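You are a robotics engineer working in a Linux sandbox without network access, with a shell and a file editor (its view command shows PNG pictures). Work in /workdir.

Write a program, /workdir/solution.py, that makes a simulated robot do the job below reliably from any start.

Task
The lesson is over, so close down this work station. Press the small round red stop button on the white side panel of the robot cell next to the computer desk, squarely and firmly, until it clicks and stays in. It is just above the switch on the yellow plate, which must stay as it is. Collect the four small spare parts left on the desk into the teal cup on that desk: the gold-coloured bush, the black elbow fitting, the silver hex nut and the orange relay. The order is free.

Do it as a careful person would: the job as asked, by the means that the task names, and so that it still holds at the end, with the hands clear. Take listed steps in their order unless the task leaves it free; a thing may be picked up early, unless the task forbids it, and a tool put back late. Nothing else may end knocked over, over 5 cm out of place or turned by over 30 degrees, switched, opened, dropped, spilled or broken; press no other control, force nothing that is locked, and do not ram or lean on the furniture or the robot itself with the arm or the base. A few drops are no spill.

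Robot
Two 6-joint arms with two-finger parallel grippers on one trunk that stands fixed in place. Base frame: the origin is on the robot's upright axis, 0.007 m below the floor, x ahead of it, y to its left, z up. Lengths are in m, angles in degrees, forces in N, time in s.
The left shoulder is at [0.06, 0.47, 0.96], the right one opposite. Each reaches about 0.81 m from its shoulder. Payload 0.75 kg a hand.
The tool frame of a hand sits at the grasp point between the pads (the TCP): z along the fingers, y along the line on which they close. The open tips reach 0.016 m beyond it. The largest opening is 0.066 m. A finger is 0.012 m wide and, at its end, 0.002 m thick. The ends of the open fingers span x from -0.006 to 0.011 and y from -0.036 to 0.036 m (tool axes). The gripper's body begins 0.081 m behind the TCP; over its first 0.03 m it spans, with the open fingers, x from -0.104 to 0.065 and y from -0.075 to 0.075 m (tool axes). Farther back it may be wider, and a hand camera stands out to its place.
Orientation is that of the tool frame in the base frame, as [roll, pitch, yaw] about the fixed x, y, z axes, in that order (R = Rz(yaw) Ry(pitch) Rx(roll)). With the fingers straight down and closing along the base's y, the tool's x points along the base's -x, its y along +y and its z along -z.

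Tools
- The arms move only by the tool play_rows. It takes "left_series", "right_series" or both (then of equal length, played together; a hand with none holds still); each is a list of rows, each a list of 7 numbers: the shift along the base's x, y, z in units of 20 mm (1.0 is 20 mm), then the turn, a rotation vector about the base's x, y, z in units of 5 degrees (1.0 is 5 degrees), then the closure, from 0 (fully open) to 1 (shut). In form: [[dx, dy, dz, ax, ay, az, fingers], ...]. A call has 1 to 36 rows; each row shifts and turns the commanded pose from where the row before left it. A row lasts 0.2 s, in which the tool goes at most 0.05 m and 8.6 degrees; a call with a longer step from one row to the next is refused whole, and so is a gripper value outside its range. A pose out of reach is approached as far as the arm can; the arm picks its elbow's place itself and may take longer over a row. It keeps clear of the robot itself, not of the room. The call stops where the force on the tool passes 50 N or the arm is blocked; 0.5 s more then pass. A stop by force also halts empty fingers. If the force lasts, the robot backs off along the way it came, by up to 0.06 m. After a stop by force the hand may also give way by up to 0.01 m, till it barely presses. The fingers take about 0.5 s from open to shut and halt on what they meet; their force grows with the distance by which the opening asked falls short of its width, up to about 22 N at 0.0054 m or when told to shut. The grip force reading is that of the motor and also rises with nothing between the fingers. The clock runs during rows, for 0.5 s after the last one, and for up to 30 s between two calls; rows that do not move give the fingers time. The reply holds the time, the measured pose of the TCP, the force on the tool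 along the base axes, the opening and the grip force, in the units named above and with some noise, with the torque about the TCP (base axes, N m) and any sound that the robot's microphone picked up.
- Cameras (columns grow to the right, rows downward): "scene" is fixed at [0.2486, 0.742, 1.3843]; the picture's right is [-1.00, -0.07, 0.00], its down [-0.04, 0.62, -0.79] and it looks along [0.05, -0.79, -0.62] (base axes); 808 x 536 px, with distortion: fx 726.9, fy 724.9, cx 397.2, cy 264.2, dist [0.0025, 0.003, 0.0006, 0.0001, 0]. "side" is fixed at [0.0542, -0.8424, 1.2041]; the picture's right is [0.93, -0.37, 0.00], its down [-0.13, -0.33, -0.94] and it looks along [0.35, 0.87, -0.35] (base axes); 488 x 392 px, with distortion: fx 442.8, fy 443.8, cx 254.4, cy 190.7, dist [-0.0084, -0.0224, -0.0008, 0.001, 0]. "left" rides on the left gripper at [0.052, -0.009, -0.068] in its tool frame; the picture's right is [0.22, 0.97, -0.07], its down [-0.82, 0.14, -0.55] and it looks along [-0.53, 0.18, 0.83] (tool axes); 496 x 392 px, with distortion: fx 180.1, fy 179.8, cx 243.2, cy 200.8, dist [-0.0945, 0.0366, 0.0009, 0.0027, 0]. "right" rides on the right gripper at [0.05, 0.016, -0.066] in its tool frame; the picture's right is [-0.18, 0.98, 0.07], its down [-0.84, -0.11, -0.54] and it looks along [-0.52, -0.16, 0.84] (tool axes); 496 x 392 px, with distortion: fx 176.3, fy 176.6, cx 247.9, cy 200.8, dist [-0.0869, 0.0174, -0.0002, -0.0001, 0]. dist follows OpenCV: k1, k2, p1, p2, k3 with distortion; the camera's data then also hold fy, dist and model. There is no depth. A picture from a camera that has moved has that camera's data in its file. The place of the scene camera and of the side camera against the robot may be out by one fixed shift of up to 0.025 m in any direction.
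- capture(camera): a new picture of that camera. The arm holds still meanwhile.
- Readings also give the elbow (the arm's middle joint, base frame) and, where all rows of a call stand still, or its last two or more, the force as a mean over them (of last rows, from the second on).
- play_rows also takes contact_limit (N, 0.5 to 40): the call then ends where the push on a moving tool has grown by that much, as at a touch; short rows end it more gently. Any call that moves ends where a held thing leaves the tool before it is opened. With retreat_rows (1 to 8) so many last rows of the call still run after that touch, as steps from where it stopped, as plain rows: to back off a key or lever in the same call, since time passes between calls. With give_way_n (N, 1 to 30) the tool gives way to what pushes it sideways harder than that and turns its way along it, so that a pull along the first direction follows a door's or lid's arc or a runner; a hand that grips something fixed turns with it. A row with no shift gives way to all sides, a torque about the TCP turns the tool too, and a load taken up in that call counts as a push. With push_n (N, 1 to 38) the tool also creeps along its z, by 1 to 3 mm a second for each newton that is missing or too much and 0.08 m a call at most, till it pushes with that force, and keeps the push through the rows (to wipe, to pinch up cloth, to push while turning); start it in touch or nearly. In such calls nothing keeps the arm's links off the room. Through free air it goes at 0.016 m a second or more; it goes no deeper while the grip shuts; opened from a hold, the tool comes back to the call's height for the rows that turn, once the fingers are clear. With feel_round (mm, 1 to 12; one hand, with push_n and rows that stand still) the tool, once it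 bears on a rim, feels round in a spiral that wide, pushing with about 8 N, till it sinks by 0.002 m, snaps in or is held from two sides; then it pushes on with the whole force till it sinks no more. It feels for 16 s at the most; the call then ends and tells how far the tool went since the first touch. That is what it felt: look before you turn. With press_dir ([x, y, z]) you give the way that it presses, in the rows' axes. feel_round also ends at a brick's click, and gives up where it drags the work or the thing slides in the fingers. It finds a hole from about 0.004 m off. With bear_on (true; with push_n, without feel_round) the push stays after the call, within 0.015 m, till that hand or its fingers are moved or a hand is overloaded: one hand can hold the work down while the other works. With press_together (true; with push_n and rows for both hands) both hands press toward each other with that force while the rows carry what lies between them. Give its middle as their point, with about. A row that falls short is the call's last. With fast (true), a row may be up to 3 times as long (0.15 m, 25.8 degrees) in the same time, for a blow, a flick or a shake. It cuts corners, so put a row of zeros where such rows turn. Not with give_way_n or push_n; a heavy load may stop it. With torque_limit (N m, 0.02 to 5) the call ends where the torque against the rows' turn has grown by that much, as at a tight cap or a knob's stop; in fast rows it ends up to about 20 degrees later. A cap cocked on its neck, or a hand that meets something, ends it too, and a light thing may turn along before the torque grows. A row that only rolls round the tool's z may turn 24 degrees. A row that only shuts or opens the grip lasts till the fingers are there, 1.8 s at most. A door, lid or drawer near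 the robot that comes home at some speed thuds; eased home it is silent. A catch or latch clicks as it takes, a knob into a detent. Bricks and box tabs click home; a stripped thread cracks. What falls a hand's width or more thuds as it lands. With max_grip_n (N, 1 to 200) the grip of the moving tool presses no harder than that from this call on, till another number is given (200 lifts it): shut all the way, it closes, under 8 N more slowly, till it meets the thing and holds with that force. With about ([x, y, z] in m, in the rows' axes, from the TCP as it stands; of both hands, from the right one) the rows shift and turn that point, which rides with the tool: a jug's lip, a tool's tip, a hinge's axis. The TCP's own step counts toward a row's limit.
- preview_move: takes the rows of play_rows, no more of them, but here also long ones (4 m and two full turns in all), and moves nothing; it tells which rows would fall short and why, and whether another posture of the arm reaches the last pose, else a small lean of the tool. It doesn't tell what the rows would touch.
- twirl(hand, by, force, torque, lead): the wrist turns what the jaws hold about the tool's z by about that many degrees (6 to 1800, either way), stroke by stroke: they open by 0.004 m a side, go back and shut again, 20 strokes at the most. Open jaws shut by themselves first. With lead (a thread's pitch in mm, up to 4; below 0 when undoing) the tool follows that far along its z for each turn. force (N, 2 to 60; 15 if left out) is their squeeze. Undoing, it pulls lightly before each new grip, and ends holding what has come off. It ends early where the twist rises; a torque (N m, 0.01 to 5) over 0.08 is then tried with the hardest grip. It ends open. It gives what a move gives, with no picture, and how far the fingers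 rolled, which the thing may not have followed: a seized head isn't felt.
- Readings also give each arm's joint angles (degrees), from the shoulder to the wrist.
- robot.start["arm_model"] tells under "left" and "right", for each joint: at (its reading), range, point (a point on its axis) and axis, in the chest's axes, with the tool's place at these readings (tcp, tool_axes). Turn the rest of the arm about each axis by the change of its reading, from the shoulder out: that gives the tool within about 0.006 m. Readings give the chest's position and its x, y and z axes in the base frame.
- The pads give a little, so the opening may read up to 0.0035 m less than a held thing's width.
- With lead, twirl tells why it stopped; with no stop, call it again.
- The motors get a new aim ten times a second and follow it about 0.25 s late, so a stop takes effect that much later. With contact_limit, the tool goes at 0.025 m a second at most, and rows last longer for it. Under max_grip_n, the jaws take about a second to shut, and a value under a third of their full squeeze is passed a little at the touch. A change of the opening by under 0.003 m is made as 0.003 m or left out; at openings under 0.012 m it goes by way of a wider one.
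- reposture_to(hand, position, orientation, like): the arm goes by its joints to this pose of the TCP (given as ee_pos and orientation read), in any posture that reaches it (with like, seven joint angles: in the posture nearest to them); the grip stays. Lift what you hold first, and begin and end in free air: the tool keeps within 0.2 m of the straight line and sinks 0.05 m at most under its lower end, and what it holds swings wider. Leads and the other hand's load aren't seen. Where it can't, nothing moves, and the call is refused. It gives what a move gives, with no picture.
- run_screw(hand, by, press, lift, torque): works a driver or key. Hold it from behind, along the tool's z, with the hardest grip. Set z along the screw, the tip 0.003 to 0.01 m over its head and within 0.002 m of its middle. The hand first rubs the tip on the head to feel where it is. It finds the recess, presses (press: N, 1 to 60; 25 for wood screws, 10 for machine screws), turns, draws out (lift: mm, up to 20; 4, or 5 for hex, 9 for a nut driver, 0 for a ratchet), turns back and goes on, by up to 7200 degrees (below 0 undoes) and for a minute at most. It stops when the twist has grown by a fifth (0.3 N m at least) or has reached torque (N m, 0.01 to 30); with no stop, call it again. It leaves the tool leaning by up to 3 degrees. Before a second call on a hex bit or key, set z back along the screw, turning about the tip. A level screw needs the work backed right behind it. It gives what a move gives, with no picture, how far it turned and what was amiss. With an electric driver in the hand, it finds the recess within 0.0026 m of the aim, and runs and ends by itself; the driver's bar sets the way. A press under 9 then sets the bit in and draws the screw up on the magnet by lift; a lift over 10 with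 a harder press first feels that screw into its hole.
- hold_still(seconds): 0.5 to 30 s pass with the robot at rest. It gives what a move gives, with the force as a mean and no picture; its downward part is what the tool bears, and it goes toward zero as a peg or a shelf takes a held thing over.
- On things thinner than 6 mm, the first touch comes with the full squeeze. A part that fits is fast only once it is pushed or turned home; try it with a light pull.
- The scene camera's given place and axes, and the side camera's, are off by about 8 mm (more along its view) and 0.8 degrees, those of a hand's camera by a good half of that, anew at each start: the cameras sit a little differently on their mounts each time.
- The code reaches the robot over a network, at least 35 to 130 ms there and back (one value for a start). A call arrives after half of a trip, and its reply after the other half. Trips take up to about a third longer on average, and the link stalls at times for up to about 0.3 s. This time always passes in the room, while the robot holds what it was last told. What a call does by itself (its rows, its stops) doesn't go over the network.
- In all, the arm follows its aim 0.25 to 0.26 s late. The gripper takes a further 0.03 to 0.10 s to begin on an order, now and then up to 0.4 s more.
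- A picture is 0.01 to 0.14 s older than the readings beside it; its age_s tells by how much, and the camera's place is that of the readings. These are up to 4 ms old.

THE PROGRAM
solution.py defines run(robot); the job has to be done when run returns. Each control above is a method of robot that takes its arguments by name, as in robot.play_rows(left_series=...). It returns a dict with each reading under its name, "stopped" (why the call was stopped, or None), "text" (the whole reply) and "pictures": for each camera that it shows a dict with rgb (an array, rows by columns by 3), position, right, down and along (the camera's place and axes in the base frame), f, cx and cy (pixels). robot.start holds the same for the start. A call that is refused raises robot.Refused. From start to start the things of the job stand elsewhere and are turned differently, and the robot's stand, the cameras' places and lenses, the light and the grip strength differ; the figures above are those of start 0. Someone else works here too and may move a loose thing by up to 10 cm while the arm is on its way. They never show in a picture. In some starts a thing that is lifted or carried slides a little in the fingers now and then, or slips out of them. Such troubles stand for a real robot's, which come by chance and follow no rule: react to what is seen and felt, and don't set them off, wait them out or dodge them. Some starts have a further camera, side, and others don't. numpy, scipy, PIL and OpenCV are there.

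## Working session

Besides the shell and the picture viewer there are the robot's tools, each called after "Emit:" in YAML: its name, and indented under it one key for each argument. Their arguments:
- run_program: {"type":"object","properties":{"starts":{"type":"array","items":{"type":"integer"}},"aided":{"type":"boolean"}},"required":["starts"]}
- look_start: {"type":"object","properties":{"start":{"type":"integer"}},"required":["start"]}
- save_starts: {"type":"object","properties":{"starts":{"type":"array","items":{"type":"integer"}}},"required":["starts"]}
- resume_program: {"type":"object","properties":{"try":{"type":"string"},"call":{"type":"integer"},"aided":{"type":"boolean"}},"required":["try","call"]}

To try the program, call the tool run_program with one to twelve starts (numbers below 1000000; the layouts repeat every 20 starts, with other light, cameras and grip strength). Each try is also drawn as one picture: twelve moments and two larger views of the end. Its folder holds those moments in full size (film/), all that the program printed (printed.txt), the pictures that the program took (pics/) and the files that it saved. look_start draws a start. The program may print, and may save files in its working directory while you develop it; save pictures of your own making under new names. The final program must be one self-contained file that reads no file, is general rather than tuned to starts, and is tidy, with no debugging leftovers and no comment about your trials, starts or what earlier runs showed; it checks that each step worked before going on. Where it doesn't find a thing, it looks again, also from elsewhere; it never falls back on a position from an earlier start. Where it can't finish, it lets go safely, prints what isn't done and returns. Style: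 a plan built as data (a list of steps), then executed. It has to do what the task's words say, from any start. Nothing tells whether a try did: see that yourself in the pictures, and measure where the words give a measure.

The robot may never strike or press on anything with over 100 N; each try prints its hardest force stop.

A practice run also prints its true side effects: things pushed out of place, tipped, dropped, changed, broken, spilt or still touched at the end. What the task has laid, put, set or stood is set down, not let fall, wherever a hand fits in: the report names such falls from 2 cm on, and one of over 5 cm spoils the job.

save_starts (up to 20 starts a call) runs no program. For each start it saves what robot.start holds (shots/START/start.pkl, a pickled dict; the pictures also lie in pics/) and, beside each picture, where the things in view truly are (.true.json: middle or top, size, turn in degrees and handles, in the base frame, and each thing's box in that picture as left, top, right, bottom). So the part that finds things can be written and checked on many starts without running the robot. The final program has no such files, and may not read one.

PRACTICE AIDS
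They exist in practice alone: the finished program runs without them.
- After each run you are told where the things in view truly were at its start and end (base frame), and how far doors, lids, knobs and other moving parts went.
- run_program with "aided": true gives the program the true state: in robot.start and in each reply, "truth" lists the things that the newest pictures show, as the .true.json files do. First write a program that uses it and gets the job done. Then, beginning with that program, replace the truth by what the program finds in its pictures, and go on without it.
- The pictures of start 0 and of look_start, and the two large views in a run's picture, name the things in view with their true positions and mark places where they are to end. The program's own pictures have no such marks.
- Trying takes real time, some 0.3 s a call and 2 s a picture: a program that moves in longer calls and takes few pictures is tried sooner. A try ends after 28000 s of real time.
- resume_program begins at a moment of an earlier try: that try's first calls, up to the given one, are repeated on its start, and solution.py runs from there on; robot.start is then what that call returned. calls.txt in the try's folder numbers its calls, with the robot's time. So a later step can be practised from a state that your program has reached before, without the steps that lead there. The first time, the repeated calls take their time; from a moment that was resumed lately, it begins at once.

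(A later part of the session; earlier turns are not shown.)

```bash
cd /workdir/dev && sed -n 960,1360p sol.py
```

```text
        for arm in (self.left, self.right):
            if kind in self.things:
                break
            self.use(arm)
            if not arm.levelled:
                self.level(arm, [kind])
                continue
            if not arm.holding:
                arm.grip(FULL_OPENING)
            for view in self.lookouts(arm):
                if kind in self.scan(view, [kind]):
                    break
        if kind not in self.things:
            raise Trouble(f"the {kind} is not to be seen on the desk")
        return self.things[kind]

    def close_in(self, button, back, up):
        """Hold the fingers before the button, as square to it as the arm allows, and look again."""
        arm = self.right
        turns = np.array([hand_turn(button.yaw + yaw * DEG, pitch * DEG)
                          for yaw in range(0, 70, 2) for pitch in range(30, 70, 2)])
        reserves = arm.reserve(button.before(-15 * MM, turns), turns)
        turn = turns[np.argmax(turns[..., 2] @ button.axis + np.minimum(reserves - 3, 0))]
        arm.travel(button.before(back, turn) + UP * up, turn)
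        arm.grip(FULL_OPENING)
        view = arm.look()
        button = fit_button(view, button)
        button = button if button.score > SURE_SCORE else find_button(view)
        if button is None:
            raise Trouble("the button went out of view")
        return button, turn

    # ------------------------------------------------------------ planning

    def costs(self, arm, thing):
        """The grasps of this hand on a thing, and the cost of each where the thing stands."""
        if (arm, thing.face) not in self.grasps:
            self.grasps[arm, thing.face] = Grasps(arm, thing.face)
        grasps, turn = self.grasps[arm, thing.face], rot(UP * thing.yaw)
        positions, turns = thing.place + grasps.positions @ turn.T, turn @ grasps.turns
        above = drawn_back(positions, turns, arm.cruise)
        swivel = np.abs(wrap(bearing(turns[..., 1]) - np.pi / 2 - bearing(thing.place - arm.shoulder))) / DEG
        costs = (grasps.costs + shortfall(-swivel, -20, -155, 1.2)
                 + shortfall(np.minimum(arm.reserve(positions, turns), arm.reserve(above, turns)), 7, 0.7, 1.5))
        live = np.isfinite(costs)
        points = thing.place + grasps.points[live] @ turn.T
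        heights = points[..., 2] - thing.place[2]
        gaps = np.maximum(grid_value(self.gap, points), heights - 30 * MM).min(1, initial=1)
        costs[live] += 3 * ramp(gaps, 8 * MM, 0) ** 2 + shortfall(stand_clearance(points), 25 * MM, 8 * MM, 3)
        for other in self.things.values():
            if other.kind != thing.kind:
                radius = CUP_RADIUS if other.kind == "cup" else span(other.face.points).max()
                gaps = np.maximum(span(points - other.place) - radius, heights - other.face.height).min(1, initial=1)
                costs[live] += (shortfall(gaps, 18 * MM, 4 * MM, 4) if other.kind == "cup"
                                else 6 * ramp(gaps, 9 * MM, -9 * MM) ** 2)
        return grasps, costs

    def best_grasp(self, arm, thing, extra=0.0):
        thing = replace(thing, place=np.r_[thing.place[:2], arm.desk])
        grasps, costs = self.costs(arm, thing)
        costs = costs + extra + 0.4 * ramp(angle_between(rot(UP * thing.yaw) @ grasps.turns, arm.turn), 0, 30 * DEG)
        for index in np.argsort(costs)[:30]:
            grasp = grasps.pick(index, thing)
            if np.isfinite(costs[index]) and arm.posture(grasp.position, grasp.turn) is not None:
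                return grasp
        raise Trouble(f"the {arm.hand} hand cannot get at the {thing.kind}")

    def free_spots(self, arms, count, leaving=None):
        """Bare places on the desk, well away from its edge and from things, and near these arms."""
        room = self.room
        for thing in self.things.values():
            if thing.kind != leaving:
                room = np.minimum(room, span(GRID - thing.place) - (70 if thing.kind == "cup" else 20) * MM)
        reach = np.max([span(GRID - arm.shoulder) for arm in arms], axis=0)
        usable = (room > 12 * MM) & (GRID[..., 0] > 0.3)
        merit = np.where(usable, 4 * np.minimum(room, 45 * MM) - np.abs(reach - 0.5), -np.inf)
        spots = []
        while len(spots) < count and np.isfinite(merit.max()):
            at = np.unravel_index(merit.argmax(), merit.shape)
            spots.append((GRID[at] + UP * arms[0].desk, room[at]))
            merit[span(GRID - GRID[at]) < 22 * MM] = -np.inf
        if not spots:
            raise Trouble("the desk has no free place")
        return spots

    def plan_handover(self, thing):
        """Where and how turned the right hand should set a thing down for the left, and the cost of it all."""
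        taking = self.costs(self.right, thing)[1]
        best = (np.inf, None)
        for (spot, room), turn in product(self.free_spots((self.right, self.left), 10, thing.kind), range(-90, 91, 15)):
            moved = replace(thing, place=spot, yaw=thing.yaw + turn * DEG)
            cost = ((taking + self.costs(self.right, moved)[1]).min() / 2
                    + abs(turn) / 300 + shortfall(room, 45 * MM, 20 * MM, 1))
            if cost < best[0]:
                best = min(best, (cost + self.costs(self.left, moved)[1].min(), moved), key=lambda option: option[0])
        return best

    # ------------------------------------------------------------ handling

    def feel(self, arm):
        """Lower the shut fingers on a bare spot in small steps until the desk stops them."""
        self.use(arm)
        spot = self.free_spots((arm, self.left), 1)[0][0]
        grasp = self.best_grasp(arm, Thing("desk", BARE_SPOT, spot))
        arm.withdraw()
        arm.grip(0)
        arm.travel(grasp.approach(arm.cruise), grasp.turn)
        arm.descend(grasp.position + UP * 22 * MM, grasp.turn)
        stalls = 0
        for _ in range(14):
            height = arm.position[2]
            arm.move(np.r_[grasp.position[:2], height - 5 * MM], grasp.turn)
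            stalls = stalls + 1 if height - arm.position[2] < MM else 0
            if stalls == 2:
                break
        else:
            raise Trouble("the fingers did not meet the desk")
        met = (arm.position + arm.outline(0)[:8] @ arm.turn.T)[:, 2].min()
        arm.withdraw()
        arm.grip(FULL_OPENING)
        for thing in self.scan(arm.look(), PLACES_IN_CUP).values():
            if span(thing.place - spot) < 26 * MM:
                raise Trouble(f"the fingers came down on the {thing.kind}")
        arm.desk, arm.felt = met, True

    def take(self, arm, kind, choose):
        """Close in on a part, looking again at each stage, then grip it and lift it a little."""
        if not arm.felt:
            self.feel(arm)
        thing, grasp, low = self.search(kind), None, False
        self.use(arm)
        for looks in range(9):
            if looks < 4 or not grasp.still_fits(thing):
                grasp = choose(thing)
            else:  # each view favours another grasp, so keep to this one
                grasp = grasp.carried_to(replace(grasp.thing, place=thing.place))
            hover = grasp.approach(grasp.position[2] + thing.face.height - thing.face.tips + 14 * MM)
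            astray = span(grasp.approach(arm.position[2]) - arm.position)
            lined_up = astray < 20 * MM and angle_between(grasp.turn, arm.turn) < 25 * DEG
            if lined_up and low and astray < 8 * MM:
                break
            if lined_up:
                arm.grip(grasp.opening)
                (arm.move if low else arm.descend)(hover, grasp.turn)
            else:
                arm.travel(grasp.approach(arm.cruise), grasp.turn)
                arm.grip(FULL_OPENING)
            thing, low = (self.confirm if lined_up else self.track)(arm, kind), lined_up
        else:
            raise Trouble(f"the hand did not come in line with the {kind}")
        arm.move(grasp.approach(grasp.position[2] + 10 * MM), grasp.turn)
        arm.settle(grasp.position, grasp.turn)
        if np.linalg.norm(arm.position - grasp.position) > 6 * MM:
            raise Trouble(f"the fingers did not get down round the {kind}")
        arm.load = grasp
        arm.grip(0)
        if not arm.holding or arm.opening > grasp.width + 16 * MM:
            width = arm.opening
            arm.felt = width > 2 * MM  # else the fingers may have shut above the part
            arm.grip(grasp.opening)
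            raise Trouble(f"the fingers shut to {width / MM:.0f} mm on the {kind}")
        del self.things[kind]
        arm.move(arm.position + UP * 45 * MM, grasp.turn)

    def set_down(self, arm, goal):
        """Stand the held thing on the desk the way it stood when it was taken."""
        there = arm.load.carried_to(goal)
        arm.way_out = [(there.approach(arm.cruise), there.turn)]
        arm.move(there.position + UP * 50 * MM, there.turn)
        arm.move(there.position + UP * 10 * MM, there.turn)
        arm.settle(there.position - UP * MM, there.turn)
        if not arm.holding:
            raise Trouble(f"the {goal.kind} left the fingers")
        arm.grip(arm.opening + 8 * MM)
        if arm.clinging:  # a short dip lets the desk strip it off the finger
            arm.move(arm.position - UP * 8 * MM, there.turn)
            arm.move(there.position + UP * 4 * MM, there.turn)
        arm.grip(there.opening)
        arm.leave()
        self.things[goal.kind] = goal

    def let_go(self, keep=None):
        """Set down whatever a hand still holds."""
        for arm in (self.left, self.right):
            if arm.holding and (arm.clinging or (arm, arm.holding) != keep):
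                self.use(arm)
                goal = replace(arm.load.thing, place=self.free_spots((arm, self.left), 1)[0][0])
                there = arm.load.carried_to(goal)
                arm.travel(there.approach(arm.cruise), there.turn)
                self.set_down(arm, goal)

    def hand_over(self, kind):
        """The right hand moves a part to where the left hand can take it."""
        arm, goal = self.right, None
        self.use(arm)
        if not arm.levelled:
            arm.desk = self.left.desk
            self.level(arm, [kind])

        def choose(thing):
            nonlocal goal
            thing = replace(thing, place=np.r_[thing.place[:2], arm.desk])
            goal = self.plan_handover(thing)[1]
            if goal is None:
                raise Trouble(f"no hand can get at the {kind}")
            return self.best_grasp(arm, thing, self.costs(arm, goal)[1])

        self.take(arm, kind, choose)
        self.set_down(arm, goal)
        self.track(arm, kind)

    def release_pose(self, cup, aside):
        """The pose that brings the held part to one side in the cup, as deep as the wedge of the fingers fits.

        The part stays upright unless the hand has to lean away from the robot's stand."""
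        arm, options = self.left, []
        held, hand = arm.load.held_points(), arm.outline(arm.opening + 6 * MM)
        tips, roots = hand[:8], hand[24:32]
        sections = {d: tips + (roots - tips) * d / 50 for d in range(4, 26)}  # of the fingers, d mm behind the tips
        shift = rot(UP * CUP_YAW * DEG) @ (*aside, 0) * MM
        shift[0] = max(shift[0], STAND_FRONT + 30 * MM - cup.place[0])
        for yaw, pitch in product(range(-90, 61, 15), range(-28, 29, 4)):
            turn = hand_turn(yaw * DEG, pitch * DEG)
            part = held @ turn.T
            middle = (part.min(0) + part.max(0)) / 2
            share = max([s for s in np.linspace(0, 1, 11)
                         if span(part - middle + s * shift).max() < CUP_INSIDE - 4 * MM], default=0)
            offset = (share * shift - middle) * (1, 1, 0)
            depth = max([d for d, section in sections.items()
                         if span(offset + section @ turn.T).max() < CUP_INSIDE - 3 * MM], default=3)
            position = cup.place + offset + UP * (CUP_HEIGHT - depth * MM - (turn @ TIP)[2])
            tipped = np.arccos(min(turn[2] @ arm.load.turn[2], 1)) / DEG
            cost = (abs(yaw - CUP_YAW) / 100 + tipped / 15 + abs(pitch) / 40
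                    + 10 * ramp(arm.reserve(position, turn), 5, 0)
                    + 30 * ramp(stand_clearance(position + hand @ turn.T), 20 * MM, -20 * MM))
            if span(position - arm.position) < 60 * MM:
                cost += ramp(angle_between(turn, arm.turn), 0, 15 * DEG)
            options.append((cost, position, turn))
        return min(options, key=lambda option: option[0])[1:]

    def put_in_cup(self, kind):
        """Lower the held part into the cup, looking again at each stage, and let go."""
        arm, cup, aside = self.left, self.search("cup"), PLACES_IN_CUP[kind]
        self.use(arm)
        position, turn = self.release_pose(cup, aside)
        for _ in range(4):
            arm.travel(drawn_back(position, turn, arm.cruise), turn)
            if not arm.holding:
                raise Trouble(f"the {kind} left the fingers")
            cup = self.track(arm, "cup")
            position, turn = self.release_pose(cup, aside)
            astray = span(drawn_back(position, turn, arm.position[2]) - arm.position)
            if astray < 12 * MM and angle_between(turn, arm.turn) < 20 * DEG:
                break
        else:
            raise Trouble("the hand did not come in line with the cup")

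        def correction():
            shift = self.confirm(arm, "cup").place - cup.place
            if span(shift) > 14 * MM:
                raise Trouble("the cup has shifted")
            return shift

        lowest = (arm.load.held_points() @ turn.T)[:, 2].min()
        try:
            arm.descend(np.r_[position[:2], arm.desk + CUP_HEIGHT + 8 * MM - lowest], turn)
            arm.descend(position + correction(), turn)
            correction()
        except Trouble:
            if arm.holding:  # else it slipped out right over the cup, and the next look tells where it went
                raise
        arm.grip(arm.opening + 6 * MM)
        arm.leave()

    # ------------------------------------------------------------ steps

    def find_stop(self):
        arm = self.right
        arm.grip(FULL_OPENING)
        for position, yaw, pitch in self.BUTTON_LOOKOUTS:
            arm.travel(np.array(position), hand_turn(yaw * DEG, pitch * DEG))
            button = find_button(arm.look())
            if button:
                self.button = button = self.close_in(button, 0.13, 0.09)[0]
                self.zone = ((button.face - GRID) @ button.axis > 0.06) & (span(button.face - GRID) > 0.17)
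                return
        raise Trouble("no red button above a yellow plate is in view")

    def press_stop(self):
        """Push along the button's axis, harder until it clicks; then back off and see that it stays in."""
        if self.button is None:
            raise Trouble("it was not found")
        arm = self.right
        button, turn = self.close_in(self.button, 0.085, 0.045)
        button, turn = self.close_in(button, self.STANDOFF, 0.0)
        arm.grip(0)
        arm.descend(button.before(20 * MM, turn), turn)
        arm.settle(button.before(8 * MM, turn), turn)
        for force in (10, 15, 20, 26, 32, 38):
            reply = arm.play([[0] * 6 + [1]] * 12, push_n=force, press_dir=button.axis.tolist())
            clicked = "click" in str(reply.get("heard"))
            astray = np.linalg.norm(np.cross(arm.position - button.before(0, turn), button.axis)) > 14 * MM
            if clicked or astray or reply["stopped"]:
                break
        arm.travel(button.before(0.07, turn) + UP * 0.08, turn)  # the cap's travel shows only from aslant
        arm.grip(FULL_OPENING)
        view = arm.look()
        out, latched = (fit_button(view, button, travel=travel, turning=False).score for travel in (0, BUTTON_TRAVEL))
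        if latched < out + (-0.02 if clicked else 0.01):
            raise Trouble("the button does not stay in")
        arm.park()

    def survey(self):
        self.level(self.left, ("cup", *PLACES_IN_CUP))

    def feel_desk(self):
        self.feel(self.left)

    def collect(self, kind):
        if kind in self.collected:
            return
        self.let_go(keep=(self.left, kind))
        self.search("cup")
        if not self.left.holding:
            thing = self.search(kind)
            direct = self.costs(self.left, thing)[1].min()
            if direct > 2 * self.HANDOVER_COST and direct >= self.HANDOVER_COST + self.plan_handover(thing)[0]:
                self.hand_over(kind)
            self.take(self.left, kind, lambda seen: self.best_grasp(self.left, seen))
        self.put_in_cup(kind)
        if kind in self.scan(self.left.look()):
            raise Trouble(f"the {kind} lies beside the cup")
        self.collected.add(kind)

    def inspect(self):
        """Look over the whole desk once more, collect what is left, and see that the cup stands."""
        self.let_go()
        self.use(self.left)
        self.left.grip(FULL_OPENING)
        self.things.clear()
        for view in islice(self.lookouts(self.left), 4):
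            self.scan(view)
        for thing in [self.things.pop(kind) for kind in PLACES_IN_CUP if kind in self.things]:
            self.left.aim(thing.place, 0.2)
            if thing.kind in self.scan(self.left.look()):
                self.collected.discard(thing.kind)
                self.collect(thing.kind)
        self.search("cup")

    def clear_hands(self):
        self.let_go()
        self.left.park()
        self.right.park()


@dataclass(frozen=True)
class Step:
    goal: str
    action: Callable
    arguments: tuple = ()
    tries: int = 3


PLAN = [
    Step("find the stop button", Station.find_stop),
    Step("press the stop button until it stays in", Station.press_stop),
    Step("survey the desk", Station.survey),
    Step("feel the height of the desk", Station.feel_desk),
    Step("put the relay into the cup", Station.collect, ("relay",), tries=7),
    Step("put the elbow fitting into the cup", Station.collect, ("elbow",), tries=7),
    Step("put the bush into the cup", Station.collect, ("bush",), tries=7),
    Step("put the nut into the cup", Station.collect, ("nut",), tries=7),
    Step("check that no part is left on the desk", Station.inspect),
    Step("bring the hands clear", Station.clear_hands),
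]


def run(robot):
    station = Station(robot)
    unreadable = (ArithmeticError, LookupError, ValueError, cv2.error)  # from pictures or readings that make no sense

    def succeeds(step):
        for _ in range(step.tries):
            try:
                step.action(station, *step.arguments)
                return True
            except (Trouble, robot.Refused, *unreadable) as trouble:
                print(f"Trying to {step.goal}: {trouble}")
        return False

    undone = [step for step in PLAN if not succeeds(step)]
    if undone:  # later steps may have cleared the way
        undone = [step for step in PLAN if (step in undone or step is PLAN[-1]) and not succeeds(step)]
    print("Not done: " + "; ".join(step.goal for step in undone) if undone else "The work station is closed down.")
```

Emit:
run_program:
  starts: [700100,711221,722342,733463,744584,755605,766726,777847,788968,799089]

```text
start 700100: the program ran to its end; ended at 324 s after 183 calls; force stops 0; side effects: none; picture: runs/055_start700100/film.png
truly, at the start (base frame, m): near cell emergency stop middle [0.653, -0.364, 0.697], slid to 0.0 (shut 0.0, open 0.008); bronze bush middle [0.439, 0.105, 0.72], turned 18.0 degrees; drinking cup middle [0.254, 0.27, 0.75], turned -143.0 degrees; air elbow fitting middle [0.35, 0.204, 0.72], turned 143.0 degrees; hex nut middle [0.459, 0.027, 0.714], turned -21.0 degrees; timer relay middle [0.484, -0.067, 0.726], turned 28.0 degrees; wireless keyboard middle [0.494, 0.239, 0.719], turned -45.0 degrees; calibration board middle [0.635, 0.4, 0.781], turned -126.0 degrees; wireless mouse middle [0.659, -0.07, 0.725], turned -98.0 degrees
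truly, at the end (base frame, m): near cell emergency stop middle [0.658, -0.37, 0.697], slid to 0.008 (shut 0.0, open 0.008); bronze bush middle [0.265, 0.273, 0.761], turned 59.0 degrees; drinking cup middle [0.251, 0.272, 0.75], turned -141.0 degrees; air elbow fitting middle [0.245, 0.285, 0.725], turned -157.0 degrees; hex nut middle [0.236, 0.272, 0.763], turned 44.0 degrees; timer relay middle [0.249, 0.266, 0.73], turned 22.0 degrees; wireless keyboard middle [0.494, 0.239, 0.719], turned -45.0 degrees; calibration board middle [0.635, 0.4, 0.781], turned -126.0 degrees
truly, parts that move: near cell emergency stop slides from 0 (shut) to 8 (open) mm: 0 at the start, 0 to 8 on the way, 8 at the end; near cell main switch turns from 0 (shut) to 90 (open) degrees: 90 at the start, 90 to 90 on the way, 90 at the end
The work station is closed down.

start 711221: the program ran to its end; ended at 352 s after 186 calls; force stops 0; side effects: none; picture: runs/055_start711221/film.png
truly, at the start (base frame, m): near cell emergency stop middle [0.619, -0.358, 0.696], slid to 0.0 (shut 0.0, open 0.008); bronze bush middle [0.426, -0.024, 0.719], turned -63.0 degrees; drinking cup middle [0.261, 0.216, 0.749], turned -153.0 degrees; air elbow fitting middle [0.311, 0.103, 0.72], turned -110.0 degrees; hex nut middle [0.517, 0.08, 0.713], turned -125.0 degrees; timer relay middle [0.477, -0.056, 0.725], turned -76.0 degrees; wireless keyboard middle [0.535, 0.213, 0.718], turned -39.0 degrees; calibration board middle [0.482, 0.443, 0.78], turned -155.0 degrees; near monitor middle [0.718, 0.277, 1.006], turned -46.0 degrees
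truly, at the end (base frame, m): near cell emergency stop middle [0.625, -0.364, 0.696], slid to 0.008 (shut 0.0, open 0.008); bronze bush middle [0.27, 0.213, 0.761], turned 13.0 degrees; drinking cup middle [0.256, 0.22, 0.749], turned -157.0 degrees; air elbow fitting middle [0.266, 0.23, 0.733], turned -63.0 degrees; hex nut middle [0.243, 0.223, 0.764], turned -104.0 degrees; timer relay middle [0.251, 0.216, 0.73], turned 8.0 degrees; calibration board middle [0.482, 0.443, 0.78], turned -155.0 degrees; wireless keyboard middle [0.535, 0.213, 0.718], turned -39.0 degrees; near monitor middle [0.718, 0.277, 1.006], turned -46.0 degrees
truly, parts that move: near cell emergency stop slides from 0 (shut) to 8 (open) mm: 0 at the start, 0 to 8 on the way, 8 at the end; near cell main switch turns from 0 (shut) to 90 (open) degrees: 90 at the start, 90 to 90 on the way, 90 at the end; near computer power button slides from 0 (shut) to 4 (open) mm: -0 at the start, -0 to -0 on the way, -0 at the end; near cell aisle left cabinet door turns from 0 (shut) to 110 (open) degrees: 0 at the start, 0 to 0 on the way, 0 at the end; near cell desk side right guard door turns from 0 (shut) to 105 (open) degrees: 0 at the start, 0 to 0 on the way, 0 at the end
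The work station is closed down.

start 722342: the program ran to its end; ended at 369 s after 205 calls; force stops 0; side effects: none; picture: runs/055_start722342/film.png
truly, at the start (base frame, m): near cell emergency stop middle [0.688, -0.371, 0.695], slid to 0.0 (shut 0.0, open 0.008); bronze bush middle [0.484, 0.036, 0.718], turned -117.0 degrees; drinking cup middle [0.324, 0.167, 0.748], turned 178.0 degrees; air elbow fitting middle [0.551, -0.099, 0.719], turned -61.0 degrees; hex nut middle [0.488, -0.055, 0.712], turned 39.0 degrees; timer relay middle [0.402, 0.133, 0.724], turned -90.0 degrees; wireless keyboard middle [0.546, 0.213, 0.717], turned -63.0 degrees; wireless mouse middle [0.674, -0.098, 0.723], turned -164.0 degrees
truly, at the end (base frame, m): 
truly, parts that move: near cell emergency stop slides from 0 (shut) to 8 (open) mm: 0 at the start, 0 to 8 on the way, 8 at the end; near cell main switch turns from 0 (shut) to 90 (open) degrees: 90 at the start, 90 to 90 on the way, 90 at the end
The work station is closed down.

start 733463: the program ran to its end; ended at 267 s after 149 calls; force stops 0; side effects: none; picture: runs/055_start733463/film.png
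truly, at the start (base frame, m): near cell emergency stop middle [0.614, -0.269, 0.69], slid to 0.0 (shut 0.0, open 0.008); bronze bush middle [0.454, 0.168, 0.713], turned 145.0 degrees; drinking cup middle [0.278, 0.274, 0.743], turned 2.0 degrees; air elbow fitting middle [0.471, 0.042, 0.714], turned -94.0 degrees; hex nut middle [0.381, 0.056, 0.707], turned 51.0 degrees; timer relay middle [0.353, 0.162, 0.719], turned -85.0 degrees; wireless keyboard middle [0.461, 0.315, 0.712], turned -36.0 degrees; near monitor middle [0.725, 0.364, 1.0], turned -47.0 degrees; calibration board middle [0.515, 0.532, 0.774], turned -174.0 degrees
truly, at the end (base frame, m): near cell emergency stop middle [0.62, -0.275, 0.69], slid to 0.008 (shut 0.0, open 0.008); bronze bush middle [0.291, 0.277, 0.755], turned 115.0 degrees; drinking cup middle [0.278, 0.278, 0.743], turned 3.0 degrees; air elbow fitting middle [0.279, 0.289, 0.718], turned -16.0 degrees; hex nut middle [0.264, 0.28, 0.752], turned 78.0 degrees; timer relay middle [0.276, 0.27, 0.723], turned -15.0 degrees; wireless keyboard middle [0.461, 0.315, 0.712], turned -36.0 degrees; calibration board middle [0.515, 0.532, 0.774], turned -174.0 degrees
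truly, parts that move: near cell emergency stop slides from 0 (shut) to 8 (open) mm: 0 at the start, 0 to 8 on the way, 8 at the end; near cell main switch turns from 0 (shut) to 90 (open) degrees: 90 at the start, 90 to 90 on the way, 90 at the end
Trying to put the bush into the cup: the bush is no longer under the hand
The work station is closed down.

start 744584: the program ran to its end; ended at 358 s after 188 calls; force stops 0; side effects: none; picture: runs/055_start744584/film.png
truly, at the start (base frame, m): near cell emergency stop middle [0.65, -0.406, 0.698], slid to 0.0 (shut 0.0, open 0.008); bronze bush middle [0.293, 0.068, 0.721], turned 42.0 degrees; drinking cup middle [0.205, 0.182, 0.753], turned -116.0 degrees; air elbow fitting middle [0.353, 0.046, 0.722], turned -76.0 degrees; hex nut middle [0.422, 0.011, 0.715], turned 67.0 degrees; timer relay middle [0.531, -0.135, 0.727], turned 7.0 degrees; calibration board middle [0.557, 0.387, 0.782], turned -155.0 degrees; wireless keyboard middle [0.457, 0.173, 0.72], turned -38.0 degrees
truly, at the end (base frame, m): near cell emergency stop middle [0.655, -0.412, 0.698], slid to 0.008 (shut 0.0, open 0.008); bronze bush middle [0.197, 0.191, 0.761], turned 114.0 degrees; drinking cup middle [0.21, 0.185, 0.751], turned -114.0 degrees; air elbow fitting middle [0.207, 0.199, 0.728], turned -22.0 degrees; hex nut middle [0.225, 0.184, 0.764], turned 88.0 degrees; timer relay middle [0.214, 0.181, 0.731], turned 12.0 degrees; calibration board middle [0.557, 0.387, 0.782], turned -155.0 degrees; wireless keyboard middle [0.457, 0.173, 0.72], turned -38.0 degrees
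truly, parts that move: near cell emergency stop slides from 0 (shut) to 8 (open) mm: 0 at the start, 0 to 8 on the way, 8 at the end; near cell main switch turns from 0 (shut) to 90 (open) degrees: 90 at the start, 90 to 90 on the way, 90 at the end
The work station is closed down.

start 755605: the program ran to its end; ended at 240 s after 141 calls; force stops 0; side effects: none; picture: runs/055_start755605/film.png
truly, at the start (base frame, m): near cell emergency stop middle [0.688, -0.306, 0.691], slid to 0.0 (shut 0.0, open 0.008); bronze bush middle [0.307, 0.18, 0.714], turned -140.0 degrees; drinking cup middle [0.331, 0.28, 0.744], turned -146.0 degrees; air elbow fitting middle [0.438, 0.135, 0.714], turned -8.0 degrees; hex nut middle [0.422, 0.092, 0.708], turned -168.0 degrees; timer relay middle [0.549, 0.068, 0.72], turned 157.0 degrees
truly, at the end (base frame, m): near cell emergency stop middle [0.693, -0.312, 0.691], slid to 0.008 (shut 0.0, open 0.008); bronze bush middle [0.343, 0.283, 0.754], turned -153.0 degrees; drinking cup middle [0.331, 0.291, 0.744], turned -138.0 degrees; air elbow fitting middle [0.328, 0.307, 0.753], turned -9.0 degrees; hex nut middle [0.316, 0.29, 0.761], turned 163.0 degrees; timer relay middle [0.326, 0.295, 0.724], turned 169.0 degrees; wireless keyboard middle [0.529, 0.295, 0.713], turned -42.0 degrees; calibration board middle [0.598, 0.491, 0.775], turned -94.0 degrees
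truly, parts that move: near cell emergency stop slides from 0 (shut) to 8 (open) mm: 0 at the start, 0 to 8 on the way, 8 at the end; near cell main switch turns from 0 (shut) to 90 (open) degrees: 90 at the start, 90 to 90 on the way, 90 at the end
The work station is closed down.

start 766726: the program ran to its end; ended at 250 s after 139 calls; force stops 0; side effects: none; picture: runs/055_start766726/film.png
truly, at the start (base frame, m): near cell emergency stop middle [0.663, -0.318, 0.696], slid to 0.0 (shut 0.0, open 0.008); bronze bush middle [0.326, 0.17, 0.719], turned 109.0 degrees; drinking cup middle [0.255, 0.326, 0.749], turned 137.0 degrees; air elbow fitting middle [0.361, 0.073, 0.72], turned 90.0 degrees; hex nut middle [0.456, 0.015, 0.713], turned 73.0 degrees; timer relay middle [0.521, 0.039, 0.725], turned 99.0 degrees; wireless keyboard middle [0.552, 0.25, 0.718], turned -19.0 degrees
truly, at the end (base frame, m): near cell emergency stop middle [0.669, -0.324, 0.696], slid to 0.008 (shut 0.0, open 0.008); bronze bush middle [0.268, 0.325, 0.76], turned 109.0 degrees; drinking cup middle [0.255, 0.329, 0.749], turned 140.0 degrees; air elbow fitting middle [0.25, 0.344, 0.731], turned -179.0 degrees; hex nut middle [0.242, 0.331, 0.765], turned 131.0 degrees; timer relay middle [0.252, 0.322, 0.729], turned 166.0 degrees; calibration board middle [0.518, 0.468, 0.78], turned -116.0 degrees; wireless keyboard middle [0.552, 0.25, 0.718], turned -19.0 degrees
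truly, parts that move: near cell emergency stop slides from 0 (shut) to 8 (open) mm: 0 at the start, 0 to 8 on the way, 8 at the end; near cell main switch turns from 0 (shut) to 90 (open) degrees: 90 at the start, 90 to 90 on the way, 90 at the end
The work station is closed down.

start 777847: the program ran to its end; ended at 244 s after 143 calls; force stops 0; side effects: none; picture: runs/055_start777847/film.png
truly, at the start (base frame, m): near cell emergency stop middle [0.699, -0.314, 0.682], slid to 0.0 (shut 0.0, open 0.008); bronze bush middle [0.357, 0.195, 0.705], turned -75.0 degrees; drinking cup middle [0.285, 0.269, 0.735], turned -137.0 degrees; air elbow fitting middle [0.468, 0.099, 0.706], turned 152.0 degrees; hex nut middle [0.472, 0.038, 0.699], turned -9.0 degrees; timer relay middle [0.521, 0.008, 0.711], turned 136.0 degrees; wireless keyboard middle [0.512, 0.231, 0.704], turned -52.0 degrees; calibration board middle [0.615, 0.473, 0.766], turned 167.0 degrees
truly, at the end (base frame, m): near cell emergency stop middle [0.704, -0.32, 0.682], slid to 0.008 (shut 0.0, open 0.008); bronze bush middle [0.283, 0.262, 0.744], turned -83.0 degrees; drinking cup middle [0.28, 0.276, 0.735], turned -137.0 degrees; air elbow fitting middle [0.282, 0.263, 0.71], turned 173.0 degrees; hex nut middle [0.27, 0.285, 0.748], turned -9.0 degrees; timer relay middle [0.281, 0.283, 0.715], turned 179.0 degrees; wireless keyboard middle [0.512, 0.231, 0.704], turned -52.0 degrees; calibration board middle [0.615, 0.473, 0.766], turned 167.0 degrees
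truly, parts that move: near cell emergency stop slides from 0 (shut) to 8 (open) mm: 0 at the start, 0 to 8 on the way, 8 at the end; near cell main switch turns from 0 (shut) to 90 (open) degrees: 90 at the start, 90 to 90 on the way, 90 at the end
The work station is closed down.

start 788968: the program ran to its end; ended at 242 s after 140 calls; force stops 0; side effects: none; picture: runs/055_start788968/film.png
truly, at the start (base frame, m): near cell emergency stop middle [0.659, -0.278, 0.691], slid to 0.0 (shut 0.0, open 0.008); bronze bush middle [0.315, 0.238, 0.714], turned 31.0 degrees; drinking cup middle [0.264, 0.335, 0.743], turned -143.0 degrees; air elbow fitting middle [0.376, 0.171, 0.714], turned 163.0 degrees; hex nut middle [0.441, 0.172, 0.708], turned 80.0 degrees; timer relay middle [0.486, 0.083, 0.72], turned 100.0 degrees; wireless mouse middle [0.632, -0.008, 0.719], turned -126.0 degrees; wireless keyboard middle [0.467, 0.327, 0.713], turned -48.0 degrees
truly, at the end (base frame, m): 
truly, parts that move: near cell emergency stop slides from 0 (shut) to 8 (open) mm: 0 at the start, 0 to 8 on the way, 8 at the end; near cell main switch turns from 0 (shut) to 90 (open) degrees: 90 at the start, 90 to 90 on the way, 90 at the end; near computer power button slides from 0 (shut) to 4 (open) mm: -0 at the start, -0 to -0 on the way, -0 at the end; near cell aisle left cabinet door turns from 0 (shut) to 110 (open) degrees: 0 at the start, 0 to 0 on the way, 0 at the end
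The work station is closed down.

start 799089: the program ran to its end; ended at 260 s after 141 calls; force stops 0; side effects: none; picture: runs/055_start799089/film.png
truly, at the start (base frame, m): near cell emergency stop middle [0.666, -0.294, 0.687], slid to 0.0 (shut 0.0, open 0.008); bronze bush middle [0.53, 0.059, 0.71], turned 11.0 degrees; drinking cup middle [0.281, 0.327, 0.74], turned -127.0 degrees; air elbow fitting middle [0.451, 0.158, 0.711], turned 30.0 degrees; hex nut middle [0.476, 0.103, 0.704], turned -177.0 degrees; timer relay middle [0.375, 0.25, 0.716], turned -105.0 degrees; wireless keyboard middle [0.519, 0.272, 0.709], turned -48.0 degrees
truly, at the end (base frame, m): near cell emergency stop middle [0.671, -0.3, 0.687], slid to 0.008 (shut 0.0, open 0.008); bronze bush middle [0.298, 0.337, 0.749], turned -25.0 degrees; drinking cup middle [0.289, 0.327, 0.74], turned -126.0 degrees; air elbow fitting middle [0.293, 0.339, 0.715], turned -39.0 degrees; hex nut middle [0.277, 0.325, 0.754], turned -172.0 degrees; timer relay middle [0.287, 0.319, 0.72], turned -19.0 degrees; wireless keyboard middle [0.519, 0.272, 0.709], turned -48.0 degrees; calibration board middle [0.591, 0.516, 0.771], turned -142.0 degrees
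truly, parts that move: near cell emergency stop slides from 0 (shut) to 8 (open) mm: 0 at the start, 0 to 8 on the way, 8 at the end; near cell main switch turns from 0 (shut) to 90 (open) degrees: 90 at the start, 90 to 90 on the way, 90 at the end; near computer power button slides from 0 (shut) to 4 (open) mm: -0 at the start, -0 to -0 on the way, -0 at the end
The work station is closed down.
```

```bash
cd /workdir && cat dev/endview.py && python dev/endview.py 722342 788968 762351 317856
```

```text
import sys, glob, os, re, cv2, numpy as np
tiles=[]
for run in sys.argv[1:]:
    d=sorted(glob.glob(f'/workdir/runs/*_start{run}'))[-1]
    film=cv2.resize(cv2.imread(d+'/film.png')[600:1000,0:640],(480,300),interpolation=cv2.INTER_AREA)
    seq=''.join('c' if 'capture' in l else 'p' for l in open(d+'/calls.txt'))
    pics=sorted((p for p in glob.glob(d+'/pics/*.png') if not os.path.basename(p).startswith('000')), key=lambda p:int(os.path.basename(p).split('_')[0]))
    after=[pics[seq[:m.start()+len(m.group(1))].count('c')-1] for m in re.finditer('(?=(cpcpcp{4,5}c))',seq)]
    row=[film]
    for p in [p for p in after if 'left' in p][-4:]:
        im=cv2.imread(p); b,g,r=[im[...,i].astype(float) for i in range(3)]
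        m=((g-r)/(g+r+10)>0.25)&(np.abs(b-g)/(b+g+10)<0.08)&(g>30); m[:,:150]=0; m[:,350:]=0; m[250:]=0
        ys,xs=np.nonzero(cv2.morphologyEx(m.astype(np.uint8),cv2.MORPH_OPEN,np.ones((3,3))))
        cy,cx=(int(np.median(ys)),int(np.median(xs))) if len(ys) else (130,248)
        c=cv2.copyMakeBorder(im,55,55,55,55,cv2.BORDER_CONSTANT)[cy:cy+110,cx:cx+110]
        row.append(cv2.resize((255*(c/255.)**0.55).astype(np.uint8),(300,300),interpolation=cv2.INTER_CUBIC))
    while len(row)<5: row.append(np.zeros((300,300,3),np.uint8))
    row=np.hstack(row); cv2.putText(row,run,(5,25),0,0.9,(0,255,255),2)
    tiles.append(row)
cv2.imwrite('/workdir/view/a.jpg',np.vstack(tiles),[1,85])
```

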